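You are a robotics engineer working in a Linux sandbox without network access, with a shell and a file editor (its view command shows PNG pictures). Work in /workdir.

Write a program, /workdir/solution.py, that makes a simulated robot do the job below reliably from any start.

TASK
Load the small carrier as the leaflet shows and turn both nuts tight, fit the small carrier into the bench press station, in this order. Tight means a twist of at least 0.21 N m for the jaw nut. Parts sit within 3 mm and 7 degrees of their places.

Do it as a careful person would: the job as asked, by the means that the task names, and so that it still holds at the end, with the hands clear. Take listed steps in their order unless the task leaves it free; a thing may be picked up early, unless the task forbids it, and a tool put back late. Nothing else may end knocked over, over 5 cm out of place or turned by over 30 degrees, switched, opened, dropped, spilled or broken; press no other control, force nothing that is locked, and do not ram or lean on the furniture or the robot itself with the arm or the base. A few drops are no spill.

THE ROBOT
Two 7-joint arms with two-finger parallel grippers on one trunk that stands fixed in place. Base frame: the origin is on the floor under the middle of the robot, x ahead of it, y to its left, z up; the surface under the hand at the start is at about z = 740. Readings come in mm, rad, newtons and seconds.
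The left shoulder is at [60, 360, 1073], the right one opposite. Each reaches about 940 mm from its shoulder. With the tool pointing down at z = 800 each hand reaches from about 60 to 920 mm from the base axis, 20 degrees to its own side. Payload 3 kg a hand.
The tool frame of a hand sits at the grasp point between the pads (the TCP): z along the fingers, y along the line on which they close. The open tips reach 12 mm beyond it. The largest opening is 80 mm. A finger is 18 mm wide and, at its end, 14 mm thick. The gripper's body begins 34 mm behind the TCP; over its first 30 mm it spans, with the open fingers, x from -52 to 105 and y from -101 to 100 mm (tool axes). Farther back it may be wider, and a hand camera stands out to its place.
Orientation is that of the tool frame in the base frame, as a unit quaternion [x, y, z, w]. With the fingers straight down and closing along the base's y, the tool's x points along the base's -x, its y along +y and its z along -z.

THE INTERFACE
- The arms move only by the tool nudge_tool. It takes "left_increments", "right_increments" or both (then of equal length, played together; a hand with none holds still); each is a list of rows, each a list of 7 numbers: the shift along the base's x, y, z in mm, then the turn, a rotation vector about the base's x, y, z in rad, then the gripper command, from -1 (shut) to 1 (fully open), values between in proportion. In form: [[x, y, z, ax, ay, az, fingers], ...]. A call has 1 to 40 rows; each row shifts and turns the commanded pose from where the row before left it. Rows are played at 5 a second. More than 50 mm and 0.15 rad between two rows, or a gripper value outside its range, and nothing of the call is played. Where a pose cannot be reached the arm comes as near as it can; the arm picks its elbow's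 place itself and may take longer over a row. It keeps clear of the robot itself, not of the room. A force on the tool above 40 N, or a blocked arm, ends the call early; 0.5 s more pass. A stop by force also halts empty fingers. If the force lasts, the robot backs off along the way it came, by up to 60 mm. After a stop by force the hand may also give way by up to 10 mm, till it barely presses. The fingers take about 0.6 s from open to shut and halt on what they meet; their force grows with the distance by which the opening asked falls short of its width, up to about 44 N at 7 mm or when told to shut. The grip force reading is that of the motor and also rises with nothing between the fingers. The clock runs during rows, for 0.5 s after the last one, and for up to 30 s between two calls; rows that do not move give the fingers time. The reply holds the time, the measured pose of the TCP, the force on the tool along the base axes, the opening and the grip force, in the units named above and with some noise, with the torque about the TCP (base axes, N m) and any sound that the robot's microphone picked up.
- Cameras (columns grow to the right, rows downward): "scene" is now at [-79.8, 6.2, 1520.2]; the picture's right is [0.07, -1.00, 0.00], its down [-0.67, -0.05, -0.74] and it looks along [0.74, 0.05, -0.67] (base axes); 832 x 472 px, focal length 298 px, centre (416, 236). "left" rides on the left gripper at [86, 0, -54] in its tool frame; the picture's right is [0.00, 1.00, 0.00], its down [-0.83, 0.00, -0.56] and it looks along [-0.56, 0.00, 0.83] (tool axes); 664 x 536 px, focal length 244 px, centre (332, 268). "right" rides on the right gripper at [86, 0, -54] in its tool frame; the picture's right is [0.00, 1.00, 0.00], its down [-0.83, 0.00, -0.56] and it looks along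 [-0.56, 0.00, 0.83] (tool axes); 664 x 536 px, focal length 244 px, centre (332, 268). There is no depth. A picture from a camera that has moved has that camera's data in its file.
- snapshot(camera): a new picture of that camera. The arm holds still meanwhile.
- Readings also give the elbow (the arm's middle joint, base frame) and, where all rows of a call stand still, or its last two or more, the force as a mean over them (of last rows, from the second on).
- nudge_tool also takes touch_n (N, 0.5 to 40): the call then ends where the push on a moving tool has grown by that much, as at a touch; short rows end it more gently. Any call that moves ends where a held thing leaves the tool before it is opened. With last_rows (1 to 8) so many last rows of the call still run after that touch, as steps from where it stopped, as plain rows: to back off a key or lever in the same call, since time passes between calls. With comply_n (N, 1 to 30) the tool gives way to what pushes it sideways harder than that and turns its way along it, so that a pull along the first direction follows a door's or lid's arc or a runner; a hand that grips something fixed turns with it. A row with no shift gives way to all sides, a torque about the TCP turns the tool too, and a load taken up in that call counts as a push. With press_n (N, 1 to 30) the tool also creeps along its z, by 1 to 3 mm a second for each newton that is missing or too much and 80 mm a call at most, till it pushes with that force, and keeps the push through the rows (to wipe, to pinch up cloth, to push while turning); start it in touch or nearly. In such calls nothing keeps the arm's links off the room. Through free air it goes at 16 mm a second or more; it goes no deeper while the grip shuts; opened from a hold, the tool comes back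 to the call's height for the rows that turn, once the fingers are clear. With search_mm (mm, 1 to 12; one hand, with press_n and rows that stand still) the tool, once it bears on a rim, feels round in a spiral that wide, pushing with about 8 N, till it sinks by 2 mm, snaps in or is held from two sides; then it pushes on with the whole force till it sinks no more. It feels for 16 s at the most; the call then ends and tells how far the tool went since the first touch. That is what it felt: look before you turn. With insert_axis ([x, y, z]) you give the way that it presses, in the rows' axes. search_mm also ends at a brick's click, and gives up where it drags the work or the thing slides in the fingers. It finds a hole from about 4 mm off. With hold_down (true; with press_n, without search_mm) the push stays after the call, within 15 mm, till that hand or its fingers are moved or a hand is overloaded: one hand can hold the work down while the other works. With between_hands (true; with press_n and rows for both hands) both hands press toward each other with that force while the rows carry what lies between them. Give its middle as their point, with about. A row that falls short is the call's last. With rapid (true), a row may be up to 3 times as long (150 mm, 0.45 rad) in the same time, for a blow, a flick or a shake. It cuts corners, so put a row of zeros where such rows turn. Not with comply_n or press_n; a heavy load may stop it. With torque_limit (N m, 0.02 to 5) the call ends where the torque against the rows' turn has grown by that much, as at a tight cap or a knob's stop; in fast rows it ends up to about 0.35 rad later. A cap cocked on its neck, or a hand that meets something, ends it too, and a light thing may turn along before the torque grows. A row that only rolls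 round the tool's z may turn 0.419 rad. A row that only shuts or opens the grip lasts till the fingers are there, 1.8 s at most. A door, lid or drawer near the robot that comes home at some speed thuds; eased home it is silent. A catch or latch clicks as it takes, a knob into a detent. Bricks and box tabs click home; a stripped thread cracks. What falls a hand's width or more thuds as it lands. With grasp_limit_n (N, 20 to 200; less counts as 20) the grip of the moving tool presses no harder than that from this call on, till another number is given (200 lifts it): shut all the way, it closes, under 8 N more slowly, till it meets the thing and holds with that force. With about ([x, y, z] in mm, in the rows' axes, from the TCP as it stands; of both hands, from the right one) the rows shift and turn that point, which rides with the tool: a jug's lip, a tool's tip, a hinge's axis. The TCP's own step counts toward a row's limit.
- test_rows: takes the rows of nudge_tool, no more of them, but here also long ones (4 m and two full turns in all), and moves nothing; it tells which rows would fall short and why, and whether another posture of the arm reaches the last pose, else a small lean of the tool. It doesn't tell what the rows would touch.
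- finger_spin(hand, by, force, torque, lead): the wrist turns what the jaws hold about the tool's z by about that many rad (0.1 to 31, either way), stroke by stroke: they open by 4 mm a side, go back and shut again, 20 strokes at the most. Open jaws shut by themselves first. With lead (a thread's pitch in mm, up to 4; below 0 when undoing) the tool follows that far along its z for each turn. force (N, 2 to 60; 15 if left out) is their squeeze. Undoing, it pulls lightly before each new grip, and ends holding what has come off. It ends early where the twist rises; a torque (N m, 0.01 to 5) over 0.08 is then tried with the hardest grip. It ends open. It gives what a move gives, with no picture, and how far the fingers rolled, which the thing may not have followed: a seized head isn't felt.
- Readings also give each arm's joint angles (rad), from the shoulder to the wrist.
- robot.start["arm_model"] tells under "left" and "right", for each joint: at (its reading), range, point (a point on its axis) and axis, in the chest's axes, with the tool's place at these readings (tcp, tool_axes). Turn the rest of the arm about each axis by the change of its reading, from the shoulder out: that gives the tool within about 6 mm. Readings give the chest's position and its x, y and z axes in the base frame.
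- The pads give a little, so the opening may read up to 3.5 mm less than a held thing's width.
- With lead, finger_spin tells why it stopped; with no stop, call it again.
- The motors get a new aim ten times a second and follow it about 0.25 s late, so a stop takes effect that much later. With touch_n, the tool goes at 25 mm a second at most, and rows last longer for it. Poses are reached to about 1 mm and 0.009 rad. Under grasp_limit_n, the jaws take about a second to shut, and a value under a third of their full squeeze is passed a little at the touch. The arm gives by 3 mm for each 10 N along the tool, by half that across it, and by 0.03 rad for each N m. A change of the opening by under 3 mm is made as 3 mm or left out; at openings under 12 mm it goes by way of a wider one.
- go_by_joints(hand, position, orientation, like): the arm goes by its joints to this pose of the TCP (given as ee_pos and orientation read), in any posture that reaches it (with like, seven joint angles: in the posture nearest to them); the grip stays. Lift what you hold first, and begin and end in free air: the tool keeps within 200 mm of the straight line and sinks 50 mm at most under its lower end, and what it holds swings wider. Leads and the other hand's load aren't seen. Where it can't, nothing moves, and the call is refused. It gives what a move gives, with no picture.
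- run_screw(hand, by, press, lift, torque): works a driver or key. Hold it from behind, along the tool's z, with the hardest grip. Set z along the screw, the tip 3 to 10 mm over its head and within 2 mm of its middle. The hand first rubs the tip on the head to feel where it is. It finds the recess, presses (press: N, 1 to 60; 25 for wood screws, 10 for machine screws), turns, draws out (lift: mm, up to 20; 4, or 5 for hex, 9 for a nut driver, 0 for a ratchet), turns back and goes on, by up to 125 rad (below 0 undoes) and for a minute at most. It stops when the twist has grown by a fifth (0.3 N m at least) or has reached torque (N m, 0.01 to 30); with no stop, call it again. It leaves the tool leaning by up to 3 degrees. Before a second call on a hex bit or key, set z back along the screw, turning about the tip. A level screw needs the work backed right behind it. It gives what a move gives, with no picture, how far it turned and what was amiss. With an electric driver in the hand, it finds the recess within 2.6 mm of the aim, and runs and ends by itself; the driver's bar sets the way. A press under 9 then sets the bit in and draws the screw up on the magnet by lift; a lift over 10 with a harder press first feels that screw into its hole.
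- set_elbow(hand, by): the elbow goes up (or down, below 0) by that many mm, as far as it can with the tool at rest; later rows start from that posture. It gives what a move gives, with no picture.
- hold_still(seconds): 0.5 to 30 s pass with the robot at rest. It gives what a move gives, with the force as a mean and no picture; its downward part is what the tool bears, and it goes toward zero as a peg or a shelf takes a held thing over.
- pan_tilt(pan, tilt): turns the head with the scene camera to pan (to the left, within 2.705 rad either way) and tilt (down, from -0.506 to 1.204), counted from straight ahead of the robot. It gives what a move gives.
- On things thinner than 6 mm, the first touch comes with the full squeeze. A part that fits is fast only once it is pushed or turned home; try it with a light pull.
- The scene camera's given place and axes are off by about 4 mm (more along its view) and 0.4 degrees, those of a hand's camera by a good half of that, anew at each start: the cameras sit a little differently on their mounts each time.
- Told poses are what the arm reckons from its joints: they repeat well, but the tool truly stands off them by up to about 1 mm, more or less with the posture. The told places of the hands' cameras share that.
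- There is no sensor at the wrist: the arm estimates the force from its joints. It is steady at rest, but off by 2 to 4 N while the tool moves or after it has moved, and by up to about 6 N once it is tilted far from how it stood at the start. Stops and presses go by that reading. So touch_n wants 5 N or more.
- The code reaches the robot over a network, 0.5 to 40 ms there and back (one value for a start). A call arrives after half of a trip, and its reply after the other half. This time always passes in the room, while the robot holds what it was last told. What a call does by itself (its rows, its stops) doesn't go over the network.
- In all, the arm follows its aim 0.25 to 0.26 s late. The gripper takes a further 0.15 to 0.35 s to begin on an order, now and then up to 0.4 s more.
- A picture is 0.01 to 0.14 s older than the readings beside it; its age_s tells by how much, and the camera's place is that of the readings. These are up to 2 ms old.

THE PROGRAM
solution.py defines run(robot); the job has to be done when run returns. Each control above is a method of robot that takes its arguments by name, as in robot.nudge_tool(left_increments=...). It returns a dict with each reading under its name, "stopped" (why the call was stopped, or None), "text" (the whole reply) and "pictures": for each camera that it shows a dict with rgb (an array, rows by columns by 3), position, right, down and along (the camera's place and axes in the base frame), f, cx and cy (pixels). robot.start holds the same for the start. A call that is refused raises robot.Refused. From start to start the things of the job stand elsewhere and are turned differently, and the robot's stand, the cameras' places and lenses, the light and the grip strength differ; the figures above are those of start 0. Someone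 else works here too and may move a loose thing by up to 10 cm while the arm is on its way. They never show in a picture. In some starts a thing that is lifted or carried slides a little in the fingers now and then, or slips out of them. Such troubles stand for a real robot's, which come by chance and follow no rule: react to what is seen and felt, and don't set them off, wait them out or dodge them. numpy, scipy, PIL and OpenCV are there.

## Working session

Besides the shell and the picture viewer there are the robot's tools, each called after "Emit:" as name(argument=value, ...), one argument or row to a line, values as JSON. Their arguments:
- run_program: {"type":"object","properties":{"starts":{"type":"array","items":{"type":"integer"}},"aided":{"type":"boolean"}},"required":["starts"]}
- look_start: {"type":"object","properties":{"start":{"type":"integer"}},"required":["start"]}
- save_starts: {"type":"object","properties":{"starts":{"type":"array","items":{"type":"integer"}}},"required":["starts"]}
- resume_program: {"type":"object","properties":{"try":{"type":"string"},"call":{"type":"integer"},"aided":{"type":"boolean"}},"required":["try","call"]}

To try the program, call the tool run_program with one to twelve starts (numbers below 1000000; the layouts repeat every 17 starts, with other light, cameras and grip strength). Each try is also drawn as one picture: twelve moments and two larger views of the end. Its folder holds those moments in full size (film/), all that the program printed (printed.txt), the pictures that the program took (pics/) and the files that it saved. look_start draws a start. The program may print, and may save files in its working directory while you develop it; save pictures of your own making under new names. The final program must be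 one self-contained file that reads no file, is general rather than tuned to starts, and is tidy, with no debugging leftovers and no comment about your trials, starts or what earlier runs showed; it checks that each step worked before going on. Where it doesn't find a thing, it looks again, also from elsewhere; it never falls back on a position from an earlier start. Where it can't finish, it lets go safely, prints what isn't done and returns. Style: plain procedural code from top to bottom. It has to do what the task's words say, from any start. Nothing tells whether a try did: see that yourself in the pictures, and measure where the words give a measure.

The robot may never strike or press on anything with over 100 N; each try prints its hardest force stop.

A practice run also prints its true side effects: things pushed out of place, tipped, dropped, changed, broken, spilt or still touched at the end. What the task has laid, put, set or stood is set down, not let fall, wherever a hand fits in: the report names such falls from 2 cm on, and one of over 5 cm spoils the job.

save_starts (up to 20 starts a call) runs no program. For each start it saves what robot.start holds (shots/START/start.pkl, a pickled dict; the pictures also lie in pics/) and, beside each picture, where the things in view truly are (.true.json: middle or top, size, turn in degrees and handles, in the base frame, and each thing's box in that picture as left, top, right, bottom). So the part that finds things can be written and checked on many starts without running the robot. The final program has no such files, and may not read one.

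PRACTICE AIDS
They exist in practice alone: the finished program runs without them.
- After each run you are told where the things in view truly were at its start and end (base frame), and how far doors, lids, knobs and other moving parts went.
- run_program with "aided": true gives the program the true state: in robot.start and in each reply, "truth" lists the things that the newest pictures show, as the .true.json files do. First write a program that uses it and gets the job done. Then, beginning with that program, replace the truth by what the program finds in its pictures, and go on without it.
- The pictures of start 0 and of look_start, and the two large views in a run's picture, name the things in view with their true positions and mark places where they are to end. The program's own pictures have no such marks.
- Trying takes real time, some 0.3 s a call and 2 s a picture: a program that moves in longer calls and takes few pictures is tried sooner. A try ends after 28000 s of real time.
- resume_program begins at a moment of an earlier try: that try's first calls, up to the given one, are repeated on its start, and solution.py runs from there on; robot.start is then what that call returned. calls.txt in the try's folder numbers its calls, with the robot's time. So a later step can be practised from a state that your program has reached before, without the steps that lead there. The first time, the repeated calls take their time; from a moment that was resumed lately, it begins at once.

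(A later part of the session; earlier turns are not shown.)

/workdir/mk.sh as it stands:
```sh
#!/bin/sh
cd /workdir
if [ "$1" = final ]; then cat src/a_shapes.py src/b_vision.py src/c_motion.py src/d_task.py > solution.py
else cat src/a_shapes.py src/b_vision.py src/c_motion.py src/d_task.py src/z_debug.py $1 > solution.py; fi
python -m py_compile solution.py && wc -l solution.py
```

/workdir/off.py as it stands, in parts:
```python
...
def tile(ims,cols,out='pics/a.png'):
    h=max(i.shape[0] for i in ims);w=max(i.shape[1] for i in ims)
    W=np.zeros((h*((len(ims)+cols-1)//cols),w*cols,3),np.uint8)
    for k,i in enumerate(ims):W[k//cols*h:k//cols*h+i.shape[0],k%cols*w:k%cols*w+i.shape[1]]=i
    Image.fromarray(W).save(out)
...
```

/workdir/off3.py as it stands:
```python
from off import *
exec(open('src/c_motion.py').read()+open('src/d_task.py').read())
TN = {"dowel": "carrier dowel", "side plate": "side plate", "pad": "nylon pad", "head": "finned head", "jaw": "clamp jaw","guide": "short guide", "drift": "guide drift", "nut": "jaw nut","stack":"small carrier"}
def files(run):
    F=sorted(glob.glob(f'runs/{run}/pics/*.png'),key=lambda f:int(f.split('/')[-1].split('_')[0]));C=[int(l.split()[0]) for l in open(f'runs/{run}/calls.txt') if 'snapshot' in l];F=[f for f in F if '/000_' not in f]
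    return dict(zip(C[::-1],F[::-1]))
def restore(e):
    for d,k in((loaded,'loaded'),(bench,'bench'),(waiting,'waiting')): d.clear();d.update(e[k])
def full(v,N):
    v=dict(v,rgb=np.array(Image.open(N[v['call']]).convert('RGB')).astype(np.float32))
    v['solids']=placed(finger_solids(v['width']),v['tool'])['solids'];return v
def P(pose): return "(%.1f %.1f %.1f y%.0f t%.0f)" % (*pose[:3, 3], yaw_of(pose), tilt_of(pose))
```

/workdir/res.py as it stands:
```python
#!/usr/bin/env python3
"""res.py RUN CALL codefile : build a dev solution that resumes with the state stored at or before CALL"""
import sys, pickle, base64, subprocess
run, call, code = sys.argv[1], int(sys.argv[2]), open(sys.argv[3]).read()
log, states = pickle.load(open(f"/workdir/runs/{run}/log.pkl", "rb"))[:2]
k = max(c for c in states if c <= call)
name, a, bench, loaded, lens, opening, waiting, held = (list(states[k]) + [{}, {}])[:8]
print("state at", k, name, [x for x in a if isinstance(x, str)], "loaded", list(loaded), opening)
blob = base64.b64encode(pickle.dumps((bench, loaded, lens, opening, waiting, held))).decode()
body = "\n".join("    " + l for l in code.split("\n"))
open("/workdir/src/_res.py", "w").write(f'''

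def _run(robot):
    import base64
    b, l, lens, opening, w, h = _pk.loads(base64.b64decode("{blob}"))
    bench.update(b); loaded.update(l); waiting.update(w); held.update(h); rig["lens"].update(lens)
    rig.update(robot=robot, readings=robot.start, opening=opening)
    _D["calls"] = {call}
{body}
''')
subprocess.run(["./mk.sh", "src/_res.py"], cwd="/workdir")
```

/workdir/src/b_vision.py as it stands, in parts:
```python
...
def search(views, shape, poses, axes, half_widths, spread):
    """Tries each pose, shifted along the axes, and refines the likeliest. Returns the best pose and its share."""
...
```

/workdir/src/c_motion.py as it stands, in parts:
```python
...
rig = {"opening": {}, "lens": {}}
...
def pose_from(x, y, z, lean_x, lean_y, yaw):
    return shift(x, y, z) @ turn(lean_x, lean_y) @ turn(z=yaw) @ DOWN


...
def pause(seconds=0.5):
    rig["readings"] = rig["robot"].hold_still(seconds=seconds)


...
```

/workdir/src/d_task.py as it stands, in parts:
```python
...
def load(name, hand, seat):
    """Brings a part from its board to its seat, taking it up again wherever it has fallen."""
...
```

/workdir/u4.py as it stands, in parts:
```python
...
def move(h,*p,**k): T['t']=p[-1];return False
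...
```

```bash
cd /workdir && cat > pl.sh <<'EOF'
#!/usr/bin/env python3
"""pl.sh RUN [from to] [-s]: compact log"""
import sys,re
short='-s' in sys.argv;A=[a for a in sys.argv[1:] if a!='-s']
a,b=(int(A[1]),int(A[2])) if len(A)>2 else (0,99999)
last=None
for l in open(f'/workdir/runs/{A[0]}/printed.txt'):
    l=l.rstrip();note=''
    m=re.search(r"hardest press of base, trunk or arm so far: (\d+)",l);n=re.search(r"stops so far: (\d+), the hardest at (\d+)",l)
    state=(m and m.group(1),n and n.group(2))
    if (m or n) and state!=last: note=' <<press %s, stop %s>>'%state;last=state
    l=re.sub(r"""['"](hardest press|stops so far|(left|right) joints allow)[^\]]*?['"](, |(?=\]))""","",l);l=re.sub(r'\["(left|right) joints allow.*','',l).replace('[]','').rstrip()
    l=re.sub(r'STOP +(stopped in row \d+ \([a-z ]*\): )?the force on the tool changed.{0,15}','TOUCH',l)
    c=re.match(r' *[\d.]+ c(\d+)',l)
    if c and not a<=int(c.group(1))<=b: continue
    if not note:
        if re.search(r"c\d+ +[lr] \w+ \{\} .* [\d.]+$",l) and not re.search(r' (pick|take_hold|let_go|tighten) ',l): continue
        if 'refine 5' in l or ' find ' in l: continue
        if short and not re.search(r'==|!!|refine 3|grasp|Stopped|Done|Error|STOP|thud|Traceback|RETURN',l): continue
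        if short and re.search('== (find_loose|see_at|tighten |run_down)',l): continue
    print(re.sub(r' +',' ',l)[:170]+note)
EOF
chmod +x pl.sh; ./pl.sh 027_start1 -s | awk 'NR<=95'
```

```text
 16.8 c13 == slide_carrier
 33.7 c26 == load left dowel left
 49.6 c36 !! INJECTED DROP dowel [711.6, 214.8, 815.6]
 51.6 c38 == put_on_bench left
 101.5 c63 refine 3 dowel (645.8 121.8 738.7 y25.0 t21.3) share 0.00 | true-est [ 46.2 117.2] z [740.0, 752.0] yaw 76.0 tilt 90
 122.5 c72 refine 3 dowel (692.0 238.1 746.3 y133.9 t90.1) share 0.82 | true-est [0. 0.9] z [740.0, 752.0] yaw 76.0 tilt 90
 122.5 c72 == drag_clear left dowel
 181.7 c100 refine 3 dowel (767.6 277.4 750.7 y14.6 t6.4) share 0.00 | true-est [-96.6 -50.4] z [738.0, 754.0] yaw 76.0 tilt 90
 203.5 c109 refine 3 dowel (670.8 226.3 746.1 y169.5 t89.8) share 0.77 | true-est [0.2 0.7] z [738.0, 754.0] yaw 76.0 tilt 90
 203.5 c109 grasp [681.4 223.7 754.6 4.4 17.5 -13.6] in part [-10.4 9.2 13.2] z [ 0.3 -1. 0. ] y [ 0. -0. 1.] w 26.4
 212.0 c113 == put_on_bench left
 280.6 c148 refine 3 dowel (683.5 104.9 750.7 y155.8 t100.1) share 0.00 | true-est [99.5 85.1] z [738.0, 754.0] yaw 255.0 tilt 90
 301.5 c157 refine 3 dowel (783.4 188.7 746.3 y157.9 t90.2) share 0.78 | true-est [-0.4 1.3] z [738.0, 754.0] yaw 255.0 tilt 90
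 301.5 c157 grasp [ 781.5 181.6 754.8 50.2 -13.5 -105. ] in part [-1.1 8.6 5.8] z [ 0.1 -0.6 0.8] y [-1. -0.1 0. ] w 12
 311.3 c160 l pick {'touch_n': 8} [785.6 178.6 774.7] F [1.7, -0.8, -0.4] Tz -0.09 w 22.4 0.2 STOP the arm was blocked (forearm on something ou ['the left forearm leant o <<press 45, stop None>>
 362.1 c185 refine 3 dowel (782.6 189.1 747.6 y155.1 t101.3) share 0.51 | true-est [0.4 0.9] z [738.0, 754.0] yaw 255.0 tilt 90
 383.9 c194 refine 3 dowel (687.3 103.9 750.4 y150.9 t104.1) share 0.00 | true-est [95.7 86.1] z [738.0, 754.0] yaw 255.0 tilt 90
 423.7 c212 refine 3 dowel (783.4 188.6 746.2 y-167.2 t90.1) share 0.76 | true-est [-0.4 1.4] z [738.0, 754.0] yaw 255.0 tilt 90
 423.7 c212 grasp [ 781.5 181.5 754.8 50.2 -13.6 -105.1] in part [4.1 7.7 5.8] z [-0.3 -0.5 0.8] y [-0.9 0.5 0. ] w 12
 433.5 c215 l pick {'touch_n': 8} [786.3 178.2 778.8] F [0.6, -3.9, 1.3] Tz -0.06 w 21.7 0.1 STOP the arm was blocked (forearm on something ou ['the left forearm leant on
 485.3 c240 refine 3 dowel (783.3 188.5 746.3 y156.0 t90.0) share 0.75 | true-est [-0.3 1.5] z [738.0, 754.0] yaw 255.0 tilt 90
 485.3 c240 grasp [782.4 188.7 754.5 -4.7 -17.4 -15.2] in part [-0.4 8.5 13.2] z [-0.2 -1. 0. ] y [0. 0. 1.] w 26.4
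 493.4 c243 l pick {'touch_n': 8} [782.1 189.8 754.9] F [1.0, 0.0, 1.5] Tz 0.08 w 36.4 0.2 STOP the force on the tool passed its limit at 40 <<press 45, stop 40>>
 494.5 c244 == put_on_bench left
 561.5 c279 refine 3 dowel (781.9 190.4 750.9 y-16.5 t115.1) share 0.44 | true-est [ 2.1 -0.4] z [738.0, 754.0] yaw 75.0 tilt 90
 602.0 c297 refine 3 dowel (784.0 189.4 746.1 y141.9 t89.8) share 0.74 | true-est [0. 0.6] z [738.0, 754.0] yaw 75.0 tilt 90
 602.0 c297 grasp [ 782.1 182.3 754.8 50.2 -13.4 -105. ] in part [-3.4 8.1 5.9] z [ 0.2 -0.6 0.8] y [-0.9 -0.4 -0. ] w 12
 611.8 c300 l pick {'touch_n': 8} [786.7 179.5 778. ] F [2.4, -2.8, -0.1] Tz 0.15 w 21.7 0.0 STOP the arm was blocked (forearm on something ou ['the left forearm leant on
 662.3 c325 refine 3 dowel (785.3 195.2 746.0 y26.1 t142.1) share 0.33 | true-est [-1.3 -5.2] z [738.0, 754.0] yaw 75.0 tilt 90
 701.8 c343 refine 3 dowel (784.0 189.3 746.1 y-175.6 t90.2) share 0.74 | true-est [-0. 0.7] z [738.0, 754.0] yaw 75.0 tilt 90
 701.8 c343 grasp [ 782.1 182.2 754.8 50.2 -13.4 -104.9] in part [2.9 8.3 5.8] z [-0.2 -0.6 0.8] y [-0.9 0.3 -0. ] w 12
 711.4 c346 l pick {'touch_n': 8} [785.7 179.5 783.3] F [1.9, -3.4, 1.5] Tz -0.1 w 21.8 0.0 STOP the arm was blocked (forearm on something ou ['the left forearm leant on 
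 763.2 c371 refine 3 dowel (651.9 115.7 739.6 y34.4 t2.5) share 0.00 | true-est [132.1 74.3] z [738.0, 754.0] yaw 75.0 tilt 90
 784.3 c380 refine 3 dowel (692.5 102.7 755.6 y140.0 t95.8) share 0.40 | true-est [91.5 87.3] z [738.0, 754.0] yaw 75.0 tilt 90
 805.6 c389 refine 3 dowel (784.1 189.2 746.5 y126.2 t90.2) share 0.76 | true-est [-0.1 0.8] z [738.0, 754.0] yaw 75.0 tilt 90
 805.6 c389 grasp [783.2 189.5 754.6 -4.8 -17.3 -15.1] in part [-4.6 7.3 13.2] z [ 0.4 -0.9 -0. ] y [-0. 0. 1.] w 26.4
 814.9 c393 == put_on_bench left
 883.3 c428 refine 3 dowel (779.4 171.0 749.2 y153.2 t119.4) share 0.44 | true-est [ 0.6 -0. ] z [739.0, 753.0] yaw 255.0 tilt 90
 904.9 c437 refine 3 dowel (695.5 98.7 750.8 y167.8 t78.8) share 0.00 | true-est [84.5 72.3] z [739.0, 753.0] yaw 255.0 tilt 90
 944.9 c455 refine 3 dowel (780.2 170.2 746.2 y-173.6 t90.1) share 0.74 | true-est [-0.2 0.8] z [739.0, 753.0] yaw 255.0 tilt 90
 944.9 c455 grasp [ 778.3 163.1 754.8 50.3 -13.2 -104.8] in part [3.1 8.2 5.8] z [-0.2 -0.6 0.8] y [-0.9 0.4 0. ] w 12
 953.7 c457 l pick {} [779.6 161. 782.6] F [-0.8, -1.1, -0.1] Tz -0.24 w 21.6 0.1 STOP the arm was blocked (forearm on something ou ['the left forearm leant on something,
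 954.9 c458 l pick {'touch_n': 8} [781.2 157.9 778.6] F [0.6, -3.7, -0.4] Tz -0.29 w 21.6 0.0 STOP the arm was blocked; the commanded pose is n ['the left forearm leant o
1001.6 c480 refine 3 dowel (780.1 170.0 746.3 y177.9 t90.4) share 0.74 | true-est [-0.1 1. ] z [739.0, 753.0] yaw 255.0 tilt 90
1001.6 c480 grasp [779.2 170.3 754.7 -4.9 -17.3 -14.6] in part [ 2.8 8.2 13.2] z [-0.5 -0.9 0. ] y [-0. 0. 1.] w 26.4
1010.5 c484 == put_on_bench left
1069.7 c516 refine 3 dowel (780.5 310.3 768.0 y-3.9 t89.6) share 0.66 | true-est [-0.5 0.7] z [760.0, 776.0] yaw 90.0 tilt 90
1069.7 c516 grasp [780.5 303. 776.8 52. -0.1 -90.1] in part [-0.6 8.6 20.6] z [ 0. -0.6 -0.8] y [ 1. 0.1 -0. ] w 12
1080.7 c520 == put_on_bench left
1136.0 c552 refine 3 dowel (780.7 310.4 775.2 y98.2 t0.5) share 0.73 | true-est [0.3 0.6] z [762.0, 788.0] yaw 231.0 tilt 0
1158.7 c569 == load right dowel left
1176.0 c579 !! INJECTED DROP dowel [700.7, 321.4, 824.4]
1178.1 c581 == put_on_bench left
1219.8 c603 refine 3 dowel (774.8 275.5 753.3 y86.2 t138.2) share 0.24 | true-est [-66.8 67.5] z [752.0, 768.0] yaw -61.0 tilt 90
1241.2 c612 refine 3 dowel (708.4 342.5 760.1 y26.1 t90.4) share 0.82 | true-est [-0.4 0.5] z [752.0, 768.0] yaw -61.0 tilt 90
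1241.2 c612 grasp [718. 347.7 768.7 -8.3 16. 28.9] in part [10.5 9.2 13.2] z [-0.3 -1. -0. ] y [-0. -0. -1.] w 26.4
1248.8 c616 == put_on_bench left
1302.1 c648 refine 3 dowel (777.3 330.8 768.1 y30.6 t90.8) share 0.74 | true-est [-0.3 0.2] z [762.0, 774.0] yaw -90.0 tilt 90
1302.1 c648 grasp [777.4 318.4 776.8 52. 0.5 -89.5] in part [ 4.4 7.6 25.4] z [-0.3 -0.5 -0.8] y [ 0.9 -0.5 -0. ] w 12
1354.5 c673 refine 3 dowel (777.1 330.4 768.4 y146.9 t89.9) share 0.74 | true-est [-0.1 0.6] z [762.0, 774.0] yaw -90.0 tilt 90
1354.5 c673 grasp [777.2 323. 776.8 52. 0.1 -89.9] in part [-4.8 7.4 5.8] z [ 0.3 -0.5 0.8] y [-0.8 -0.5 0. ] w 12
1364.5 c676 l pick {'touch_n': 8} [782.6 321. 787.2] F [0.6, -1.7, 0.5] Tz -0.3 w 22.1 0.0 STOP the arm was blocked (forearm on something ou ['the left forearm leant on s
1406.4 c698 refine 3 dowel (776.0 330.4 768.0 y-165.6 t89.5) share 0.78 | true-est [-0. 0.6] z [761.0, 775.0] yaw 90.0 tilt 90
1406.4 c698 grasp [775.1 330.4 776.8 0.5 -18. 0.1] in part [ 3. 8.2 13.2] z [-0.5 -0.8 0. ] y [0. 0. 1.] w 26.4
1415.0 c702 == put_on_bench left
1472.7 c734 refine 3 dowel (779.6 330.2 768.0 y16.9 t90.0) share 0.70 | true-est [-0.6 0.8] z [761.0, 775.0] yaw 88.0 tilt 90
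1472.7 c734 grasp [779.8 322.8 776.8 52. 1.1 -88.7] in part [ 2.4 8.5 20.6] z [-0.2 -0.6 -0.8] y [ 1. -0.3 -0. ] w 12
1524.4 c759 refine 3 dowel (779.5 330.4 768.1 y-21.2 t90.4) share 0.76 | true-est [-0.5 0.6] z [761.0, 775.0] yaw 88.0 tilt 90
1524.4 c759 grasp [779.7 318. 776.8 52. 0.9 -89. ] in part [-3.3 8.1 25.5] z [ 0.2 -0.6 -0.8] y [0.9 0.4 0. ] w 12
1535.5 c763 == put_on_bench left
1588.5 c795 refine 3 dowel (779.8 310.4 775.1 y-7.0 t0.1) share 0.80 | true-est [0.2 0.6] z [762.0, 788.0] yaw 124.0 tilt 180
1618.5 c815 == load nylon pad left
1647.8 c836 == load far side plate left
1674.2 c859 == load near side plate left
1692.7 c869 !! INJECTED DROP side plate [615.0, 88.8, 822.7]
1694.8 c871 == put_on_bench left
1742.7 c893 refine 3 side plate (648.8 95.7 783.5 y8.1 t0.4) share 0.79 | true-est [0.2 1.3] z [760.0, 806.0] yaw 8.0 tilt 0
1764.8 c910 == load finned head left
1793.6 c930 == load clamp jaw right
1822.6 c951 == load left nut right
1847.2 c971 == load right nut right
1861.5 c981 !! INJECTED DROP nut [686.9, -19.3, 856.0]
1863.5 c983 == put_on_bench right
1924.8 c1008 refine 3 nut (696.5 -39.8 764.9 y-145.6 t0.8) share 0.95 | true-est [ 0.5 -0.2] z [758.0, 773.0] yaw -7.0 tilt 0
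1945.7 c1025 == tighten_nuts
1945.7 c1025 == slide_carrier
2161.6 c1152 r tighten {'torque_limit': 0.28} [641.6 26.5 839. ] F [0.6, 0.3, 0.4] Tz -0.24 w 29.0 34.4 STOP the torque grew by the amount asked; the com
2189.2 c1168 r tighten {'torque_limit': 0.28} [640.4 157.7 840. ] F [1.0, -0.6, 0.6] Tz -0.11 w 28.4 33.7 STOP the torque grew by the amount asked; the com
2208.2 c1184 r tighten {'torque_limit': 0.28} [640.9 25. 839.4] F [-0.7, 0.0, 0.4] Tz -0.11 w 28.6 31.9 STOP the torque grew by the amount asked; the com
2226.9 c1200 r tighten {'torque_limit': 0.28} [639.5 155.8 839.4] F [-1.8, -1.7, 1.4] Tz 0.07 w 28.4 34.5 STOP the torque grew by the amount asked; the com
2244.8 c1217 r tighten {'torque_limit': 0.28} [638.9 23.5 839. ] F [1.0, 0.8, 1.0] Tz -0.14 w 28.6 31.7 STOP the torque grew by the amount asked; the com
2261.2 c1234 r tighten {'torque_limit': 0.28} [640.6 154.9 839.7] F [-0.8, 0.2, -0.7] Tz -0.11 w 29.2 33.8 STOP the torque grew by the amount asked; the com
2271.1 c1244 == load left guide right
2290.5 c1255 !! INJECTED DROP guide [643.5, 84.3, 873.3]
2292.5 c1257 == put_on_bench right
```

```bash
cd /workdir && ./pl.sh 027_start1 -s | awk 'NR>95' | cut -c1-150 | head -24; grep -m3 "forearm" runs/027_start1/printed.txt | cut -c1-420; sed -n '158,161p;241,244p' runs/027_start1/calls.txt | cut -c1-400; ./pl.sh 027_start1 649 655;  ./pl.sh 027_start1 735 740; ls runs/027_start1/film
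```

```text
2337.4 c1279 refine 3 guide (646.6 62.7 843.6 y14.0 t0.2) share 0.83 | true-est [ 0.4 -0.7] z [824.0, 864.0] yaw -6.0 tilt 0
2366.8 c1296 == load right guide right
2422.7 c1323 refine 3 guide (654.1 -86.2 763.8 y162.6 t0.1) share 0.81 | true-est [-0.1 0.2] z [744.0, 784.0] yaw -17.0 tilt 0
2447.4 c1340 == load left drift right
2460.8 c1349 r carry {} [640.4 42.3 878.9] F [1.3, -0.6, 0.4] Tz -0.04 w 19.1 0.1 ['heard: thud', ]
2462.3 c1350 !! INJECTED DROP drift [640.2, 42.5, 879.0]
2464.4 c1352 == put_on_bench right
2518.0 c1377 refine 3 drift (643.8 107.8 821.5 y178.5 t15.5) share 0.00 | true-est [ -15.8 -277.8] z [745.0, 778.0] yaw -17.0 tilt 0
2560.2 c1395 refine 3 drift (601.8 65.9 762.5 y-54.7 t102.0) share 0.00 | true-est [ 26.2 -235.9] z [745.0, 778.0] yaw -17.0 tilt 0
2601.1 c1413 refine 3 drift (641.6 69.0 821.5 y-14.9 t15.6) share 0.00 | true-est [ -13.6 -239. ] z [745.0, 778.0] yaw -17.0 tilt 0
2620.3 c1422 refine 3 drift (641.9 104.8 822.4 y-173.5 t12.3) share 0.00 | true-est [ -13.9 -274.8] z [745.0, 778.0] yaw -17.0 tilt 0
2640.4 c1431 refine 3 drift (582.1 85.9 777.3 y-89.1 t110.0) share 0.31 | true-est [ 45.9 -255.9] z [745.0, 778.0] yaw -17.0 tilt 0
Stopped: a place is out of the right hand's reach. Not done: loading the guides and drifts, fitting into the press.
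2653.4 c1440 == wind_up
2668.7 c1441 RETURNED
 311.3 c160    l pick {'touch_n': 8} [785.6 178.6 774.7] F [1.7, -0.8, -0.4] Tz -0.09 w 22.4 0.2 STOP  the arm was blocked (forearm on something ou ['the left forearm leant on something, up to 45 N', 'hardest press of base, trunk or arm so far: 45 N', 'stops so far: 1']
 312.8 c161    l rise {} [784.8 179.5 809.7] F [0.7, -3.0, 0.7] Tz -0.12 w 22.4 0.0  ['the left forearm leant on something, up to 6 N', 'hardest press of base, trunk or arm so far: 45 N', 'stops so far: 1']
 433.5 c215    l pick {'touch_n': 8} [786.3 178.2 778.8] F [0.6, -3.9, 1.3] Tz -0.06 w 21.7 0.1 STOP  the arm was blocked (forearm on something ou ['the left forearm leant on something, up to 45 N', 'hardest press of base, trunk or arm so far: 45 N', 'stops so far: 2']
158 309.2 s nudge_tool
159 309.9 s nudge_tool
160 311.3 s nudge_tool
161 312.8 s nudge_tool
241 490.9 s nudge_tool
242 491.6 s nudge_tool
243 493.4 s nudge_tool
244 494.5 s nudge_tool
1310.4 c650 l pick {} [777.5 318.1 802. ] F [0.9, -2.0, 0.9] Tz -0.15 w 22.4 0.0
1311.9 c651 l pick {'touch_n': 8} [781.1 316.4 785.3] F [-0.6, -2.3, -0.3] Tz -0.44 w 22.4 0.0 ['the left forearm leant on something, up to 32 N', ]
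1313.3 c652 l rise {} [777.4 317.9 810.8] F [1.6, -2.4, -0.2] Tz -0.17 w 22.4 0.1 ['the left forearm leant on something, up to 33 N', ]
1318.2 c655 == find_loose left right dowel
Stopped: a place is out of the right hand's reach. Not done: loading the guides and drifts, fitting into the press.
1481.2 c736 l pick {} [779.9 322.1 801.4] F [0.9, -1.6, 0.4] Tz -0.09 w 21.8 0.0
1482.7 c737 l pick {'touch_n': 8} [783.6 320.1 785.9] F [-0.1, -2.4, 0.5] Tz -0.46 w 21.8 0.1 ['the left forearm leant on something, up to 35 N', ]
1484.0 c738 l rise {} [779.8 322.9 811.7] F [1.3, -3.6, -1.1] Tz -0.23 w 21.8 0.0 ['the left forearm leant on something, up to 35 N', ]
Stopped: a place is out of the right hand's reach. Not done: loading the guides and drifts, fitting into the press.
00_0s.png
01_50s.png
02_116s.png
03_202s.png
04_349s.png
05_555s.png
06_932s.png
07_1183s.png
08_1472s.png
09_1823s.png
10_2242s.png
11_2669s.png
```

View /workdir/runs/027_start1/film.png

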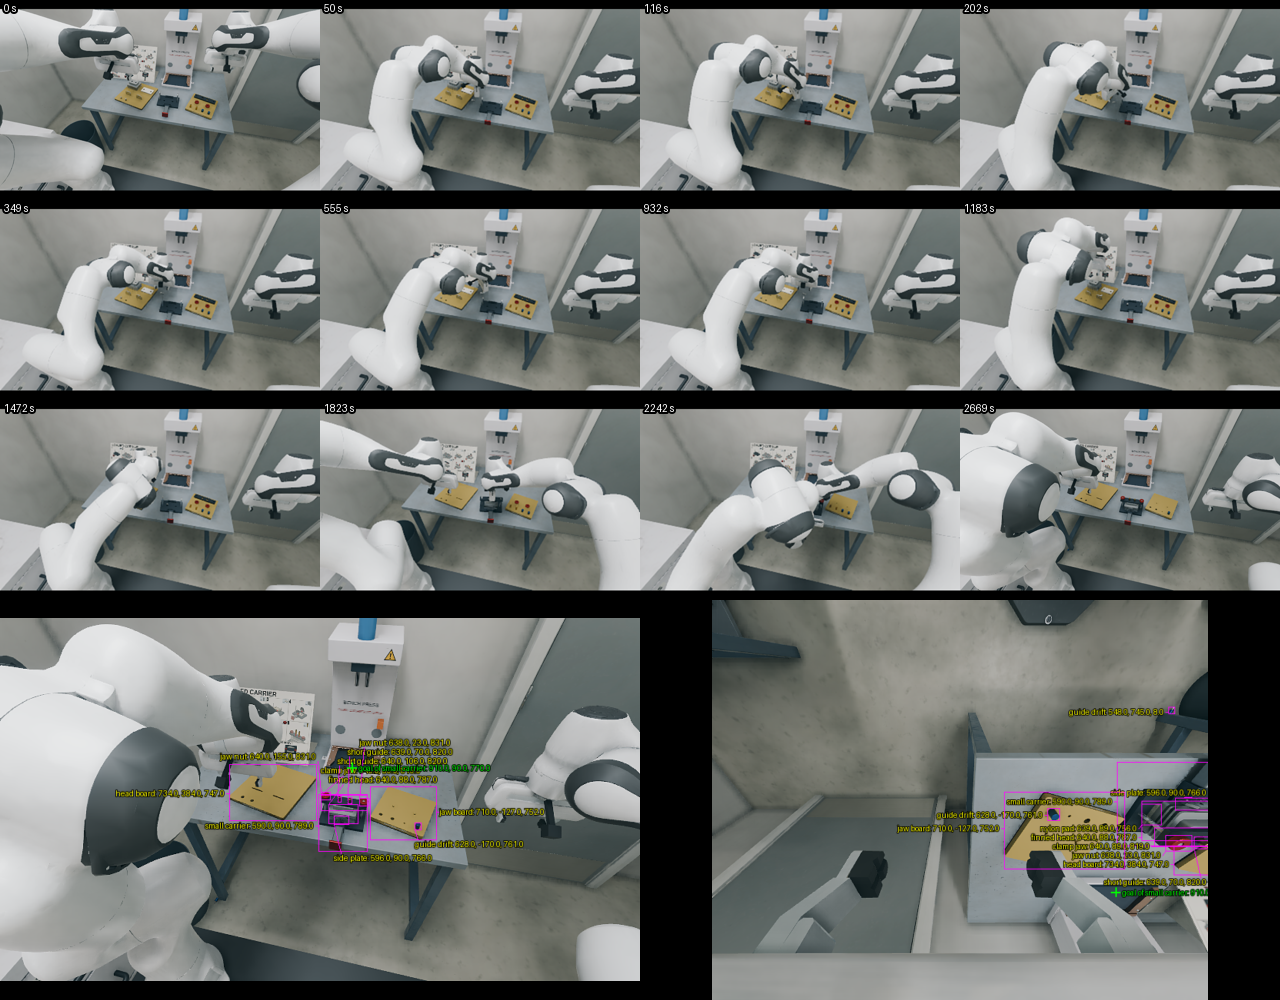

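```bash
cd /workdir && cat > /tmp/c.py <<'EOF'
def rep():
    r=rig["readings"];print({k:r[k] for k in r if k.startswith("left_") and ("joint" in k or "elbow" in k or "ee_pos" in k or "orient" in k)})
pause();rep()
print(robot.start.get("arm_model"))
rig["readings"]=robot.pan_tilt(pan=0.1,tilt=0.75)
robot.snapshot(camera="scene")
move("right",pose_from(600,-260,900,45,0,90-180));robot.snapshot(camera="right")
move("right",pose_from(600,-260,880,40,0,90));robot.snapshot(camera="right")
EOF
./res.py 027_start1 160 /tmp/c.py; python - <<'EOF'
import pickle
s=pickle.load(open('/workdir/shots/1/start.pkl','rb'))
for h in('left','right'):
    print(h); m=s['arm_model'][h]
    for k,v in m.items():
        if k=='joints':
            for j in v: print('  ',j)
        else: print('  ',k,v)
EOF
```

```text
1626 solution.py
state at 130 find_loose ['left', 'left dowel', 'dowel'] loaded [] {'left': 80, 'right': 80}
left
   at [0.04625, -0.53233, 0.02985, 2.47208, 0.01693, 1.20096, 0.06545]
   range [[-2.86234, 2.86234], [-1.72788, 1.72788], [-2.86234, 2.86234], [0.10472, 3.03687], [-2.86234, 2.86234], [-0.57596, 3.12414], [-3.64774, 2.07694]]
   point [[60.0, 360.0, 0.0], [60.0, 360.0, 0.0], [-100.2, 367.4, 272.3], [-29.4, 361.7, 314.1], [357.6, 334.7, 252.5], [357.6, 334.7, 252.5], [445.5, 328.8, 145.6]]
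   axis [[0.0, 0.0, -1.0], [0.0462, 0.9989, 0.0], [0.507, -0.0235, -0.8616], [0.0719, 0.9973, 0.0152], [-0.9306, 0.0616, 0.3608], [0.0659, 0.9978, -0.0006], [-0.0008, 0.0006, 1.0]]
   slides [False, False, False, False, False, False, False]
   tcp [445.6, 328.8, 45.6]
   tool_axes [[-1.0, 0.0005, -0.0008], [0.0005, 1.0, -0.0006], [0.0008, -0.0006, -1.0]]
right
   at [0.24539, 0.2618, 0.07243, 1.68616, -0.02007, 1.19398, 0.32289]
   range [[-2.86234, 2.86234], [-1.72788, 1.72788], [-2.86234, 2.86234], [0.10472, 3.03687], [-2.86234, 2.86234], [-0.57596, 3.12414], [-3.64774, 2.07694]]
   point [[60.0, -360.0, 0.0], [60.0, -360.0, 0.0], [139.4, -340.1, 305.2], [215.0, -315.0, 283.9], [583.0, -193.7, 219.4], [583.0, -193.7, 219.4], [666.4, -165.8, 112.5]]
   axis [[0.0, 0.0, 1.0], [-0.2429, 0.97, 0.0], [0.2511, 0.0629, 0.9659], [-0.3101, 0.9505, 0.0187], [0.8819, 0.295, -0.3677], [-0.3171, 0.9484, 0.0002], [0.0002, 0.0002, -1.0]]
   slides [False, False, False, False, False, False, False]
   tcp [666.5, -165.8, 12.5]
   tool_axes [[-1.0, 0.0001, -0.0002], [0.0001, 1.0, 0.0002], [0.0002, 0.0002, -1.0]]
```

Emit:
resume_program(
  try="027_start1",
  call=160,
)

```text
start 1: the program ran to its end; ended at 322 s after 7 calls; force stops 0; side effects: none; picture: runs/028_start1/film.png
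truly, at the start (base frame, mm): small carrier middle [653.0, 122.0, 789.0], turned -89.0 degrees; carrier dowel middle [652.0, 483.0, 757.0], turned -105.0 degrees; side plate middle [703.0, 444.0, 767.0], turned -105.0 degrees; carrier dowel middle [640.0, 440.0, 757.0], turned -105.0 degrees; side plate middle [678.0, 347.0, 767.0], turned -105.0 degrees; nylon pad middle [777.0, 309.0, 758.0], turned -105.0 degrees; finned head middle [808.0, 429.0, 781.0], turned -105.0 degrees; clamp jaw middle [769.0, -145.0, 763.0], turned -107.0 degrees; short guide middle [667.0, -44.0, 764.0], turned -107.0 degrees; guide drift middle [641.0, -128.0, 761.0], turned -107.0 degrees; short guide middle [654.0, -86.0, 764.0], turned -107.0 degrees; guide drift middle [628.0, -170.0, 761.0], turned -107.0 degrees; jaw nut middle [717.0, -87.0, 765.0], turned -107.0 degrees; jaw nut middle [693.0, -163.0, 765.0], turned -107.0 degrees; bench press station top [910.0, 90.0, 770.0], turned -90.0 degrees; jaw board middle [710.0, -127.0, 752.0], turned -107.0 degrees
truly, at the end (base frame, mm): small carrier middle [594.0, 90.0, 789.0], turned -90.0 degrees; carrier dowel middle [652.0, 483.0, 757.0], turned -105.0 degrees; side plate middle [703.0, 444.0, 767.0], turned -105.0 degrees; carrier dowel middle [783.0, 190.0, 746.0], turned 165.0 degrees; side plate middle [678.0, 347.0, 767.0], turned -105.0 degrees; nylon pad middle [777.0, 309.0, 758.0], turned -105.0 degrees; finned head middle [808.0, 429.0, 781.0], turned -105.0 degrees; clamp jaw middle [769.0, -145.0, 763.0], turned -107.0 degrees; short guide middle [667.0, -44.0, 764.0], turned -107.0 degrees; guide drift middle [641.0, -128.0, 761.0], turned -107.0 degrees; short guide middle [654.0, -86.0, 764.0],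 turned -107.0 degrees; guide drift middle [628.0, -170.0, 761.0], turned -107.0 degrees; jaw nut middle [717.0, -87.0, 765.0], turned -107.0 degrees; jaw nut middle [693.0, -163.0, 765.0], turned -107.0 degrees; bench press station top [910.0, 90.0, 770.0], turned -90.0 degrees; head board middle [734.0, 384.0, 747.0], turned -105.0 degrees
{'left_ee_pos': [785.4, 179.4, 774.5], 'left_orientation': [0.711, 0.55, 0.353, -0.259], 'left_joint angles': [0.562, 1.23, -0.232, 1.004, -0.717, 1.222, -1.0], 'left_elbow': [344.8, 203.1, 1102.9]}
{'left': {'at': [0.04625, -0.53233, 0.02985, 2.47208, 0.01693, 1.20096, 0.06545], 'range': [[-2.86234, 2.86234], [-1.72788, 1.72788], [-2.86234, 2.86234], [0.10472, 3.03687], [-2.86234, 2.86234], [-0.57596, 3.12414], [-3.64774, 2.07694]], 'point': [[60.0, 360.0, 0.0], [60.0, 360.0, 0.0], [-100.2, 367.4, 272.3], [-29.4, 361.7, 314.1], [357.6, 334.7, 252.5], [357.6, 334.7, 252.5], [445.5, 328.8, 145.6]], 'axis': [[0.0, 0.0, -1.0], [0.0462, 0.9989, 0.0], [0.507, -0.0235, -0.8616], [0.0719, 0.9973, 0.0152], [-0.9306, 0.0616, 0.3608], [0.0659, 0.9978, -0.0006], [-0.0008, 0.0006, 1.0]], 'slides': [False, False, False, False, False, False, False], 'tcp': [445.6, 328.8, 45.6], 'tool_axes': [[-1.0, 0.0005, -0.0008], [0.0005, 1.0, -0.0006], [0.0008, -0.0006, -1.0]]}, 'right': {'at': [0.24539, 0.2618, 0.07243, 1.68616, -0.02007, 1.19398, 0.32289], 'range': [[-2.86234, 2.86234], [-1.72788, 1.72788], [-2.86234, 2.86234], [0.10472, 3.03687], [-2.86234, 2.86234], [-0.57596, 3.12414], [-3.64774, 2.07694]], 'point': [[60.0, -360.0, 0.0], [60.0, -360.0, 0.0], [139.4, -340.1, 305.2], [215.0, -315.0, 283.9], [583.0, -193.7, 219.4], [583.0, -193.7, 219.4], [666.4, -165.8, 112.5]], 'axis': [[0.0, 0.0, 1.0], [-0.2429, 0.97, 0.0], [0.2511, 0.0629, 0.9659], [-0.3101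, 0.9505, 0.0187], [0.8819, 0.295, -0.3677], [-0.3171, 0.9484, 0.0002], [0.0002, 0.0002, -1.0]], 'slides': [False, False, False, False, False, False, False], 'tcp': [666.5, -165.8, 12.5], 'tool_axes': [[-1.0, 0.0001, -0.0002], [0.0001, 1.0, 0.0002], [0.0002, 0.0002, -1.0]]}}
 316.6 c164    r _run {} [ 600.8 -260.   900.9] F [-0.3, 2.2, 0.3] Tz -0.18 w 80.0 0.1  ['the left forearm leant on something, up to 7 N', 'hardest press of base, trunk or arm so far: 45 N', 'stops so far: 1']
 321.7 c166    r _run {} [ 599.9 -260.3  880.3] F [-0.5, 2.6, 1.1] Tz -0.19 w 80.0 0.0  ['hardest press of base, trunk or arm so far: 45 N', 'stops so far: 1']
 321.7 c167 RETURNED
```

```bash
cd /workdir && ls runs/028_start1/pics/*.png | tail -4; python - <<'EOF'
from off import *
F=sorted(glob.glob('runs/028_start1/pics/*.png'))[-3:]
ims=[np.array(Image.open(f).convert('RGB')) for f in F]
a=cv2.resize(ims[0][40:330,200:560],None,fx=1.85,fy=1.85,interpolation=cv2.INTER_CUBIC)
tile([a,ims[1][::-1,::-1],ims[2][::-1,::-1]],3)
EOF
```

```text
runs/028_start1/pics/194_scene.png
runs/028_start1/pics/196_right.png
runs/028_start1/pics/198_right.png
```

View /workdir/pics/a.png

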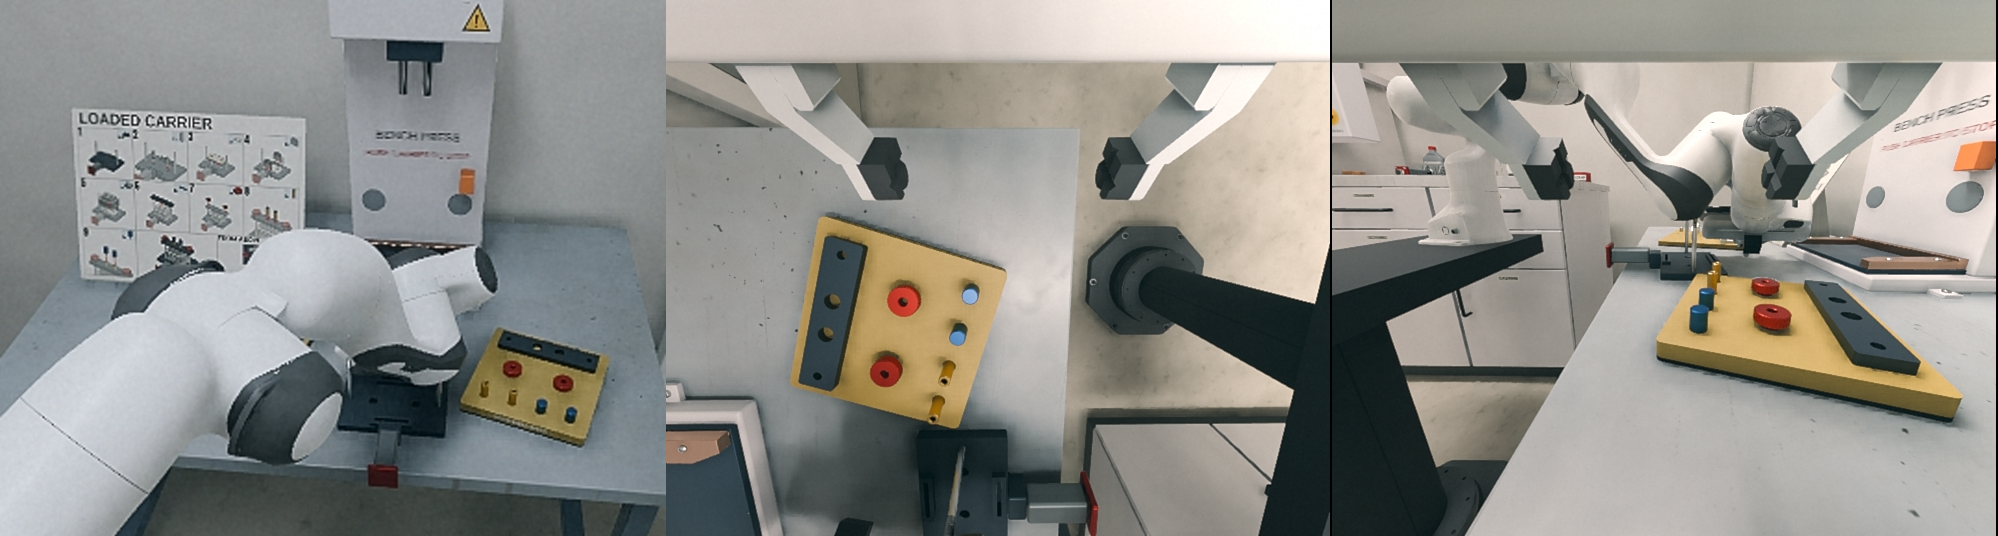

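```bash
cd /workdir && grep " c24[1-5] " runs/027_start1/printed.txt | cut -c1-330; ./pl.sh 027_start36 -s | cut -c1-150 | head -32; python - <<'EOF'
from off3 import *
run='027_start36';L,S,G=pickle.load(open(f'runs/{run}/log.pkl','rb'));N=files(run)
g=[g for g in G if g['kind']=='side plate']
ims=[np.array(Image.open(N[v['call']]).convert('RGB'))[::-1,::-1] for v in g[-4]['views'][:2]]
ims+=[np.array(Image.open(N[c]).convert('RGB'))[::-1,::-1] for c in (325,)]
tile(ims,3)
EOF
```

```text
 490.9 c241    l travel {} [782.4 188.4 781.5] F [0.7, 0.0, 1.8] Tz -0.12 w 36.4 0.1  ['hardest press of base, trunk or arm so far: 45 N', 'stops so far: 2']
 491.6 c242    l pick {} [782.3 188.4 779.6] F [1.5, -1.0, 1.6] Tz -0.08 w 36.4 0.0  ['hardest press of base, trunk or arm so far: 45 N', 'stops so far: 2']
 493.4 c243    l pick {'touch_n': 8} [782.1 189.8 754.9] F [1.0, 0.0, 1.5] Tz 0.08 w 36.4 0.2 STOP  the force on the tool passed its limit at 40 ['hardest press of base, trunk or arm so far: 45 N', 'stops so far: 3, the hardest at 40 N']
 494.5 c244    l pick {} [782.1 189.9 754.9] F [0.9, 0.7, 1.2] Tz 0.05 w 25.1 33.7  ['hardest press of base, trunk or arm so far: 45 N', 'stops so far: 3, the hardest at 40 N']
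 494.5 c244 == put_on_bench left
 495.9 c245    l <genexpr> {} [782.2 189.8 773.5] F [-0.8, 0.3, -0.5] Tz -0.18 w 25.1 33.6  ['hardest press of base, trunk or arm so far: 45 N', 'stops so far: 3, the hardest at 40 N']
 16.4 c13 == slide_carrier
 33.9 c26 == load left dowel left
 62.8 c47 == load right dowel left
 80.0 c57 !! INJECTED DROP dowel [670.9, 262.2, 824.4]
 82.0 c59 == put_on_bench left
 132.3 c84 refine 3 dowel (658.8 292.6 766.6 y-6.9 t0.3) share 0.83 | true-est [ 0.2 -0.6] z [754.0, 780.0] yaw 3.0 tilt 0
 164.2 c101 == load nylon pad left
 180.8 c111 !! INJECTED DROP pad [770.4, 194.8, 779.4]
 183.3 c113 == put_on_bench left
 237.7 c138 refine 3 pad (779.1 236.6 757.8 y4.2 t0.0) share 0.97 | true-est [-0.1 -0.6] z [754.0, 762.0] yaw 4.0 tilt 0
 263.5 c156 == load far side plate left
 276.9 c166 !! INJECTED DROP side plate [681.4, 215.8, 816.1]
 278.9 c168 == put_on_bench left
 333.7 c193 refine 3 side plate (680.4 267.1 773.1 y3.3 t17.9) share 0.85 | true-est [-0.4 -1.1] z [744.0, 803.0] yaw 3.0 tilt 18
 333.7 c193 grasp [679.9 272.6 790.3 -17.8 -1.7 -86.7] in part [ 0. 0. 41.] z [-0. -0. -1.] y [1. 0. 0.] w 5.4
 357.9 c210 == load near side plate left
 373.9 c220 !! INJECTED DROP side plate [613.7, 150.1, 845.1]
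 376.0 c222 == put_on_bench left
 431.4 c247 refine 3 side plate (603.9 145.2 743.4 y123.6 t96.0) share 0.34 | true-est [20.1 2.8] z [752.0, 813.0] yaw 0.0 tilt 72
 453.4 c256 refine 3 side plate (595.0 89.1 748.3 y7.6 t27.2) share 0.29 | true-est [29. 58.9] z [752.0, 813.0] yaw 0.0 tilt 72
 473.9 c265 refine 3 side plate (624.9 151.2 783.5 y1.2 t17.3) share 0.51 | true-est [-0.9 -3.2] z [752.0, 813.0] yaw 0.0 tilt 72
 519.9 c283 refine 3 side plate (602.4 144.5 740.2 y126.7 t97.8) share 0.31 | true-est [21.6 3.5] z [752.0, 813.0] yaw 0.0 tilt 72
 540.4 c292 refine 3 side plate (624.8 151.1 783.6 y1.4 t17.4) share 0.52 | true-est [-0.8 -3.1] z [752.0, 813.0] yaw 0.0 tilt 72
 608.7 c319 refine 3 side plate (709.0 -52.1 751.2 y-177.8 t129.6) share 0.00 | true-est [-25. 140.1] z [743.0, 789.0] yaw 0.0 tilt 0
 630.6 c328 refine 3 side plate (639.4 63.5 756.1 y-92.8 t87.9) share 0.00 | true-est [44.6 24.5] z [743.0, 789.0] yaw 0.0 tilt 0
 652.5 c337 refine 3 side plate (608.5 39.0 738.2 y-114.2 t93.7) share 0.00 | true-est [75.5 49. ] z [743.0, 789.0] yaw 0.0 tilt 0
 697.7 c355 refine 3 side plate (680.0 373.9 739.6 y1.7 t31.6) share 0.27 | true-est [ -56. -225.9] z [752.0, 813.0] yaw 0.0 tilt 72
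 743.2 c373 refine 3 side plate (712.7 -45.7 755.6 y22.0 t99.8) share 0.00 | true-est [-28.7 133.7] z [743.0, 789.0] yaw 0.0 tilt 0
Stopped: a place is out of the left hand's reach. Not done: loading the stack, tightening the nuts, loading the guides and drifts, fitting into the pr
 743.2 c373 == wind_up
 750.0 c375 RETURNED
```

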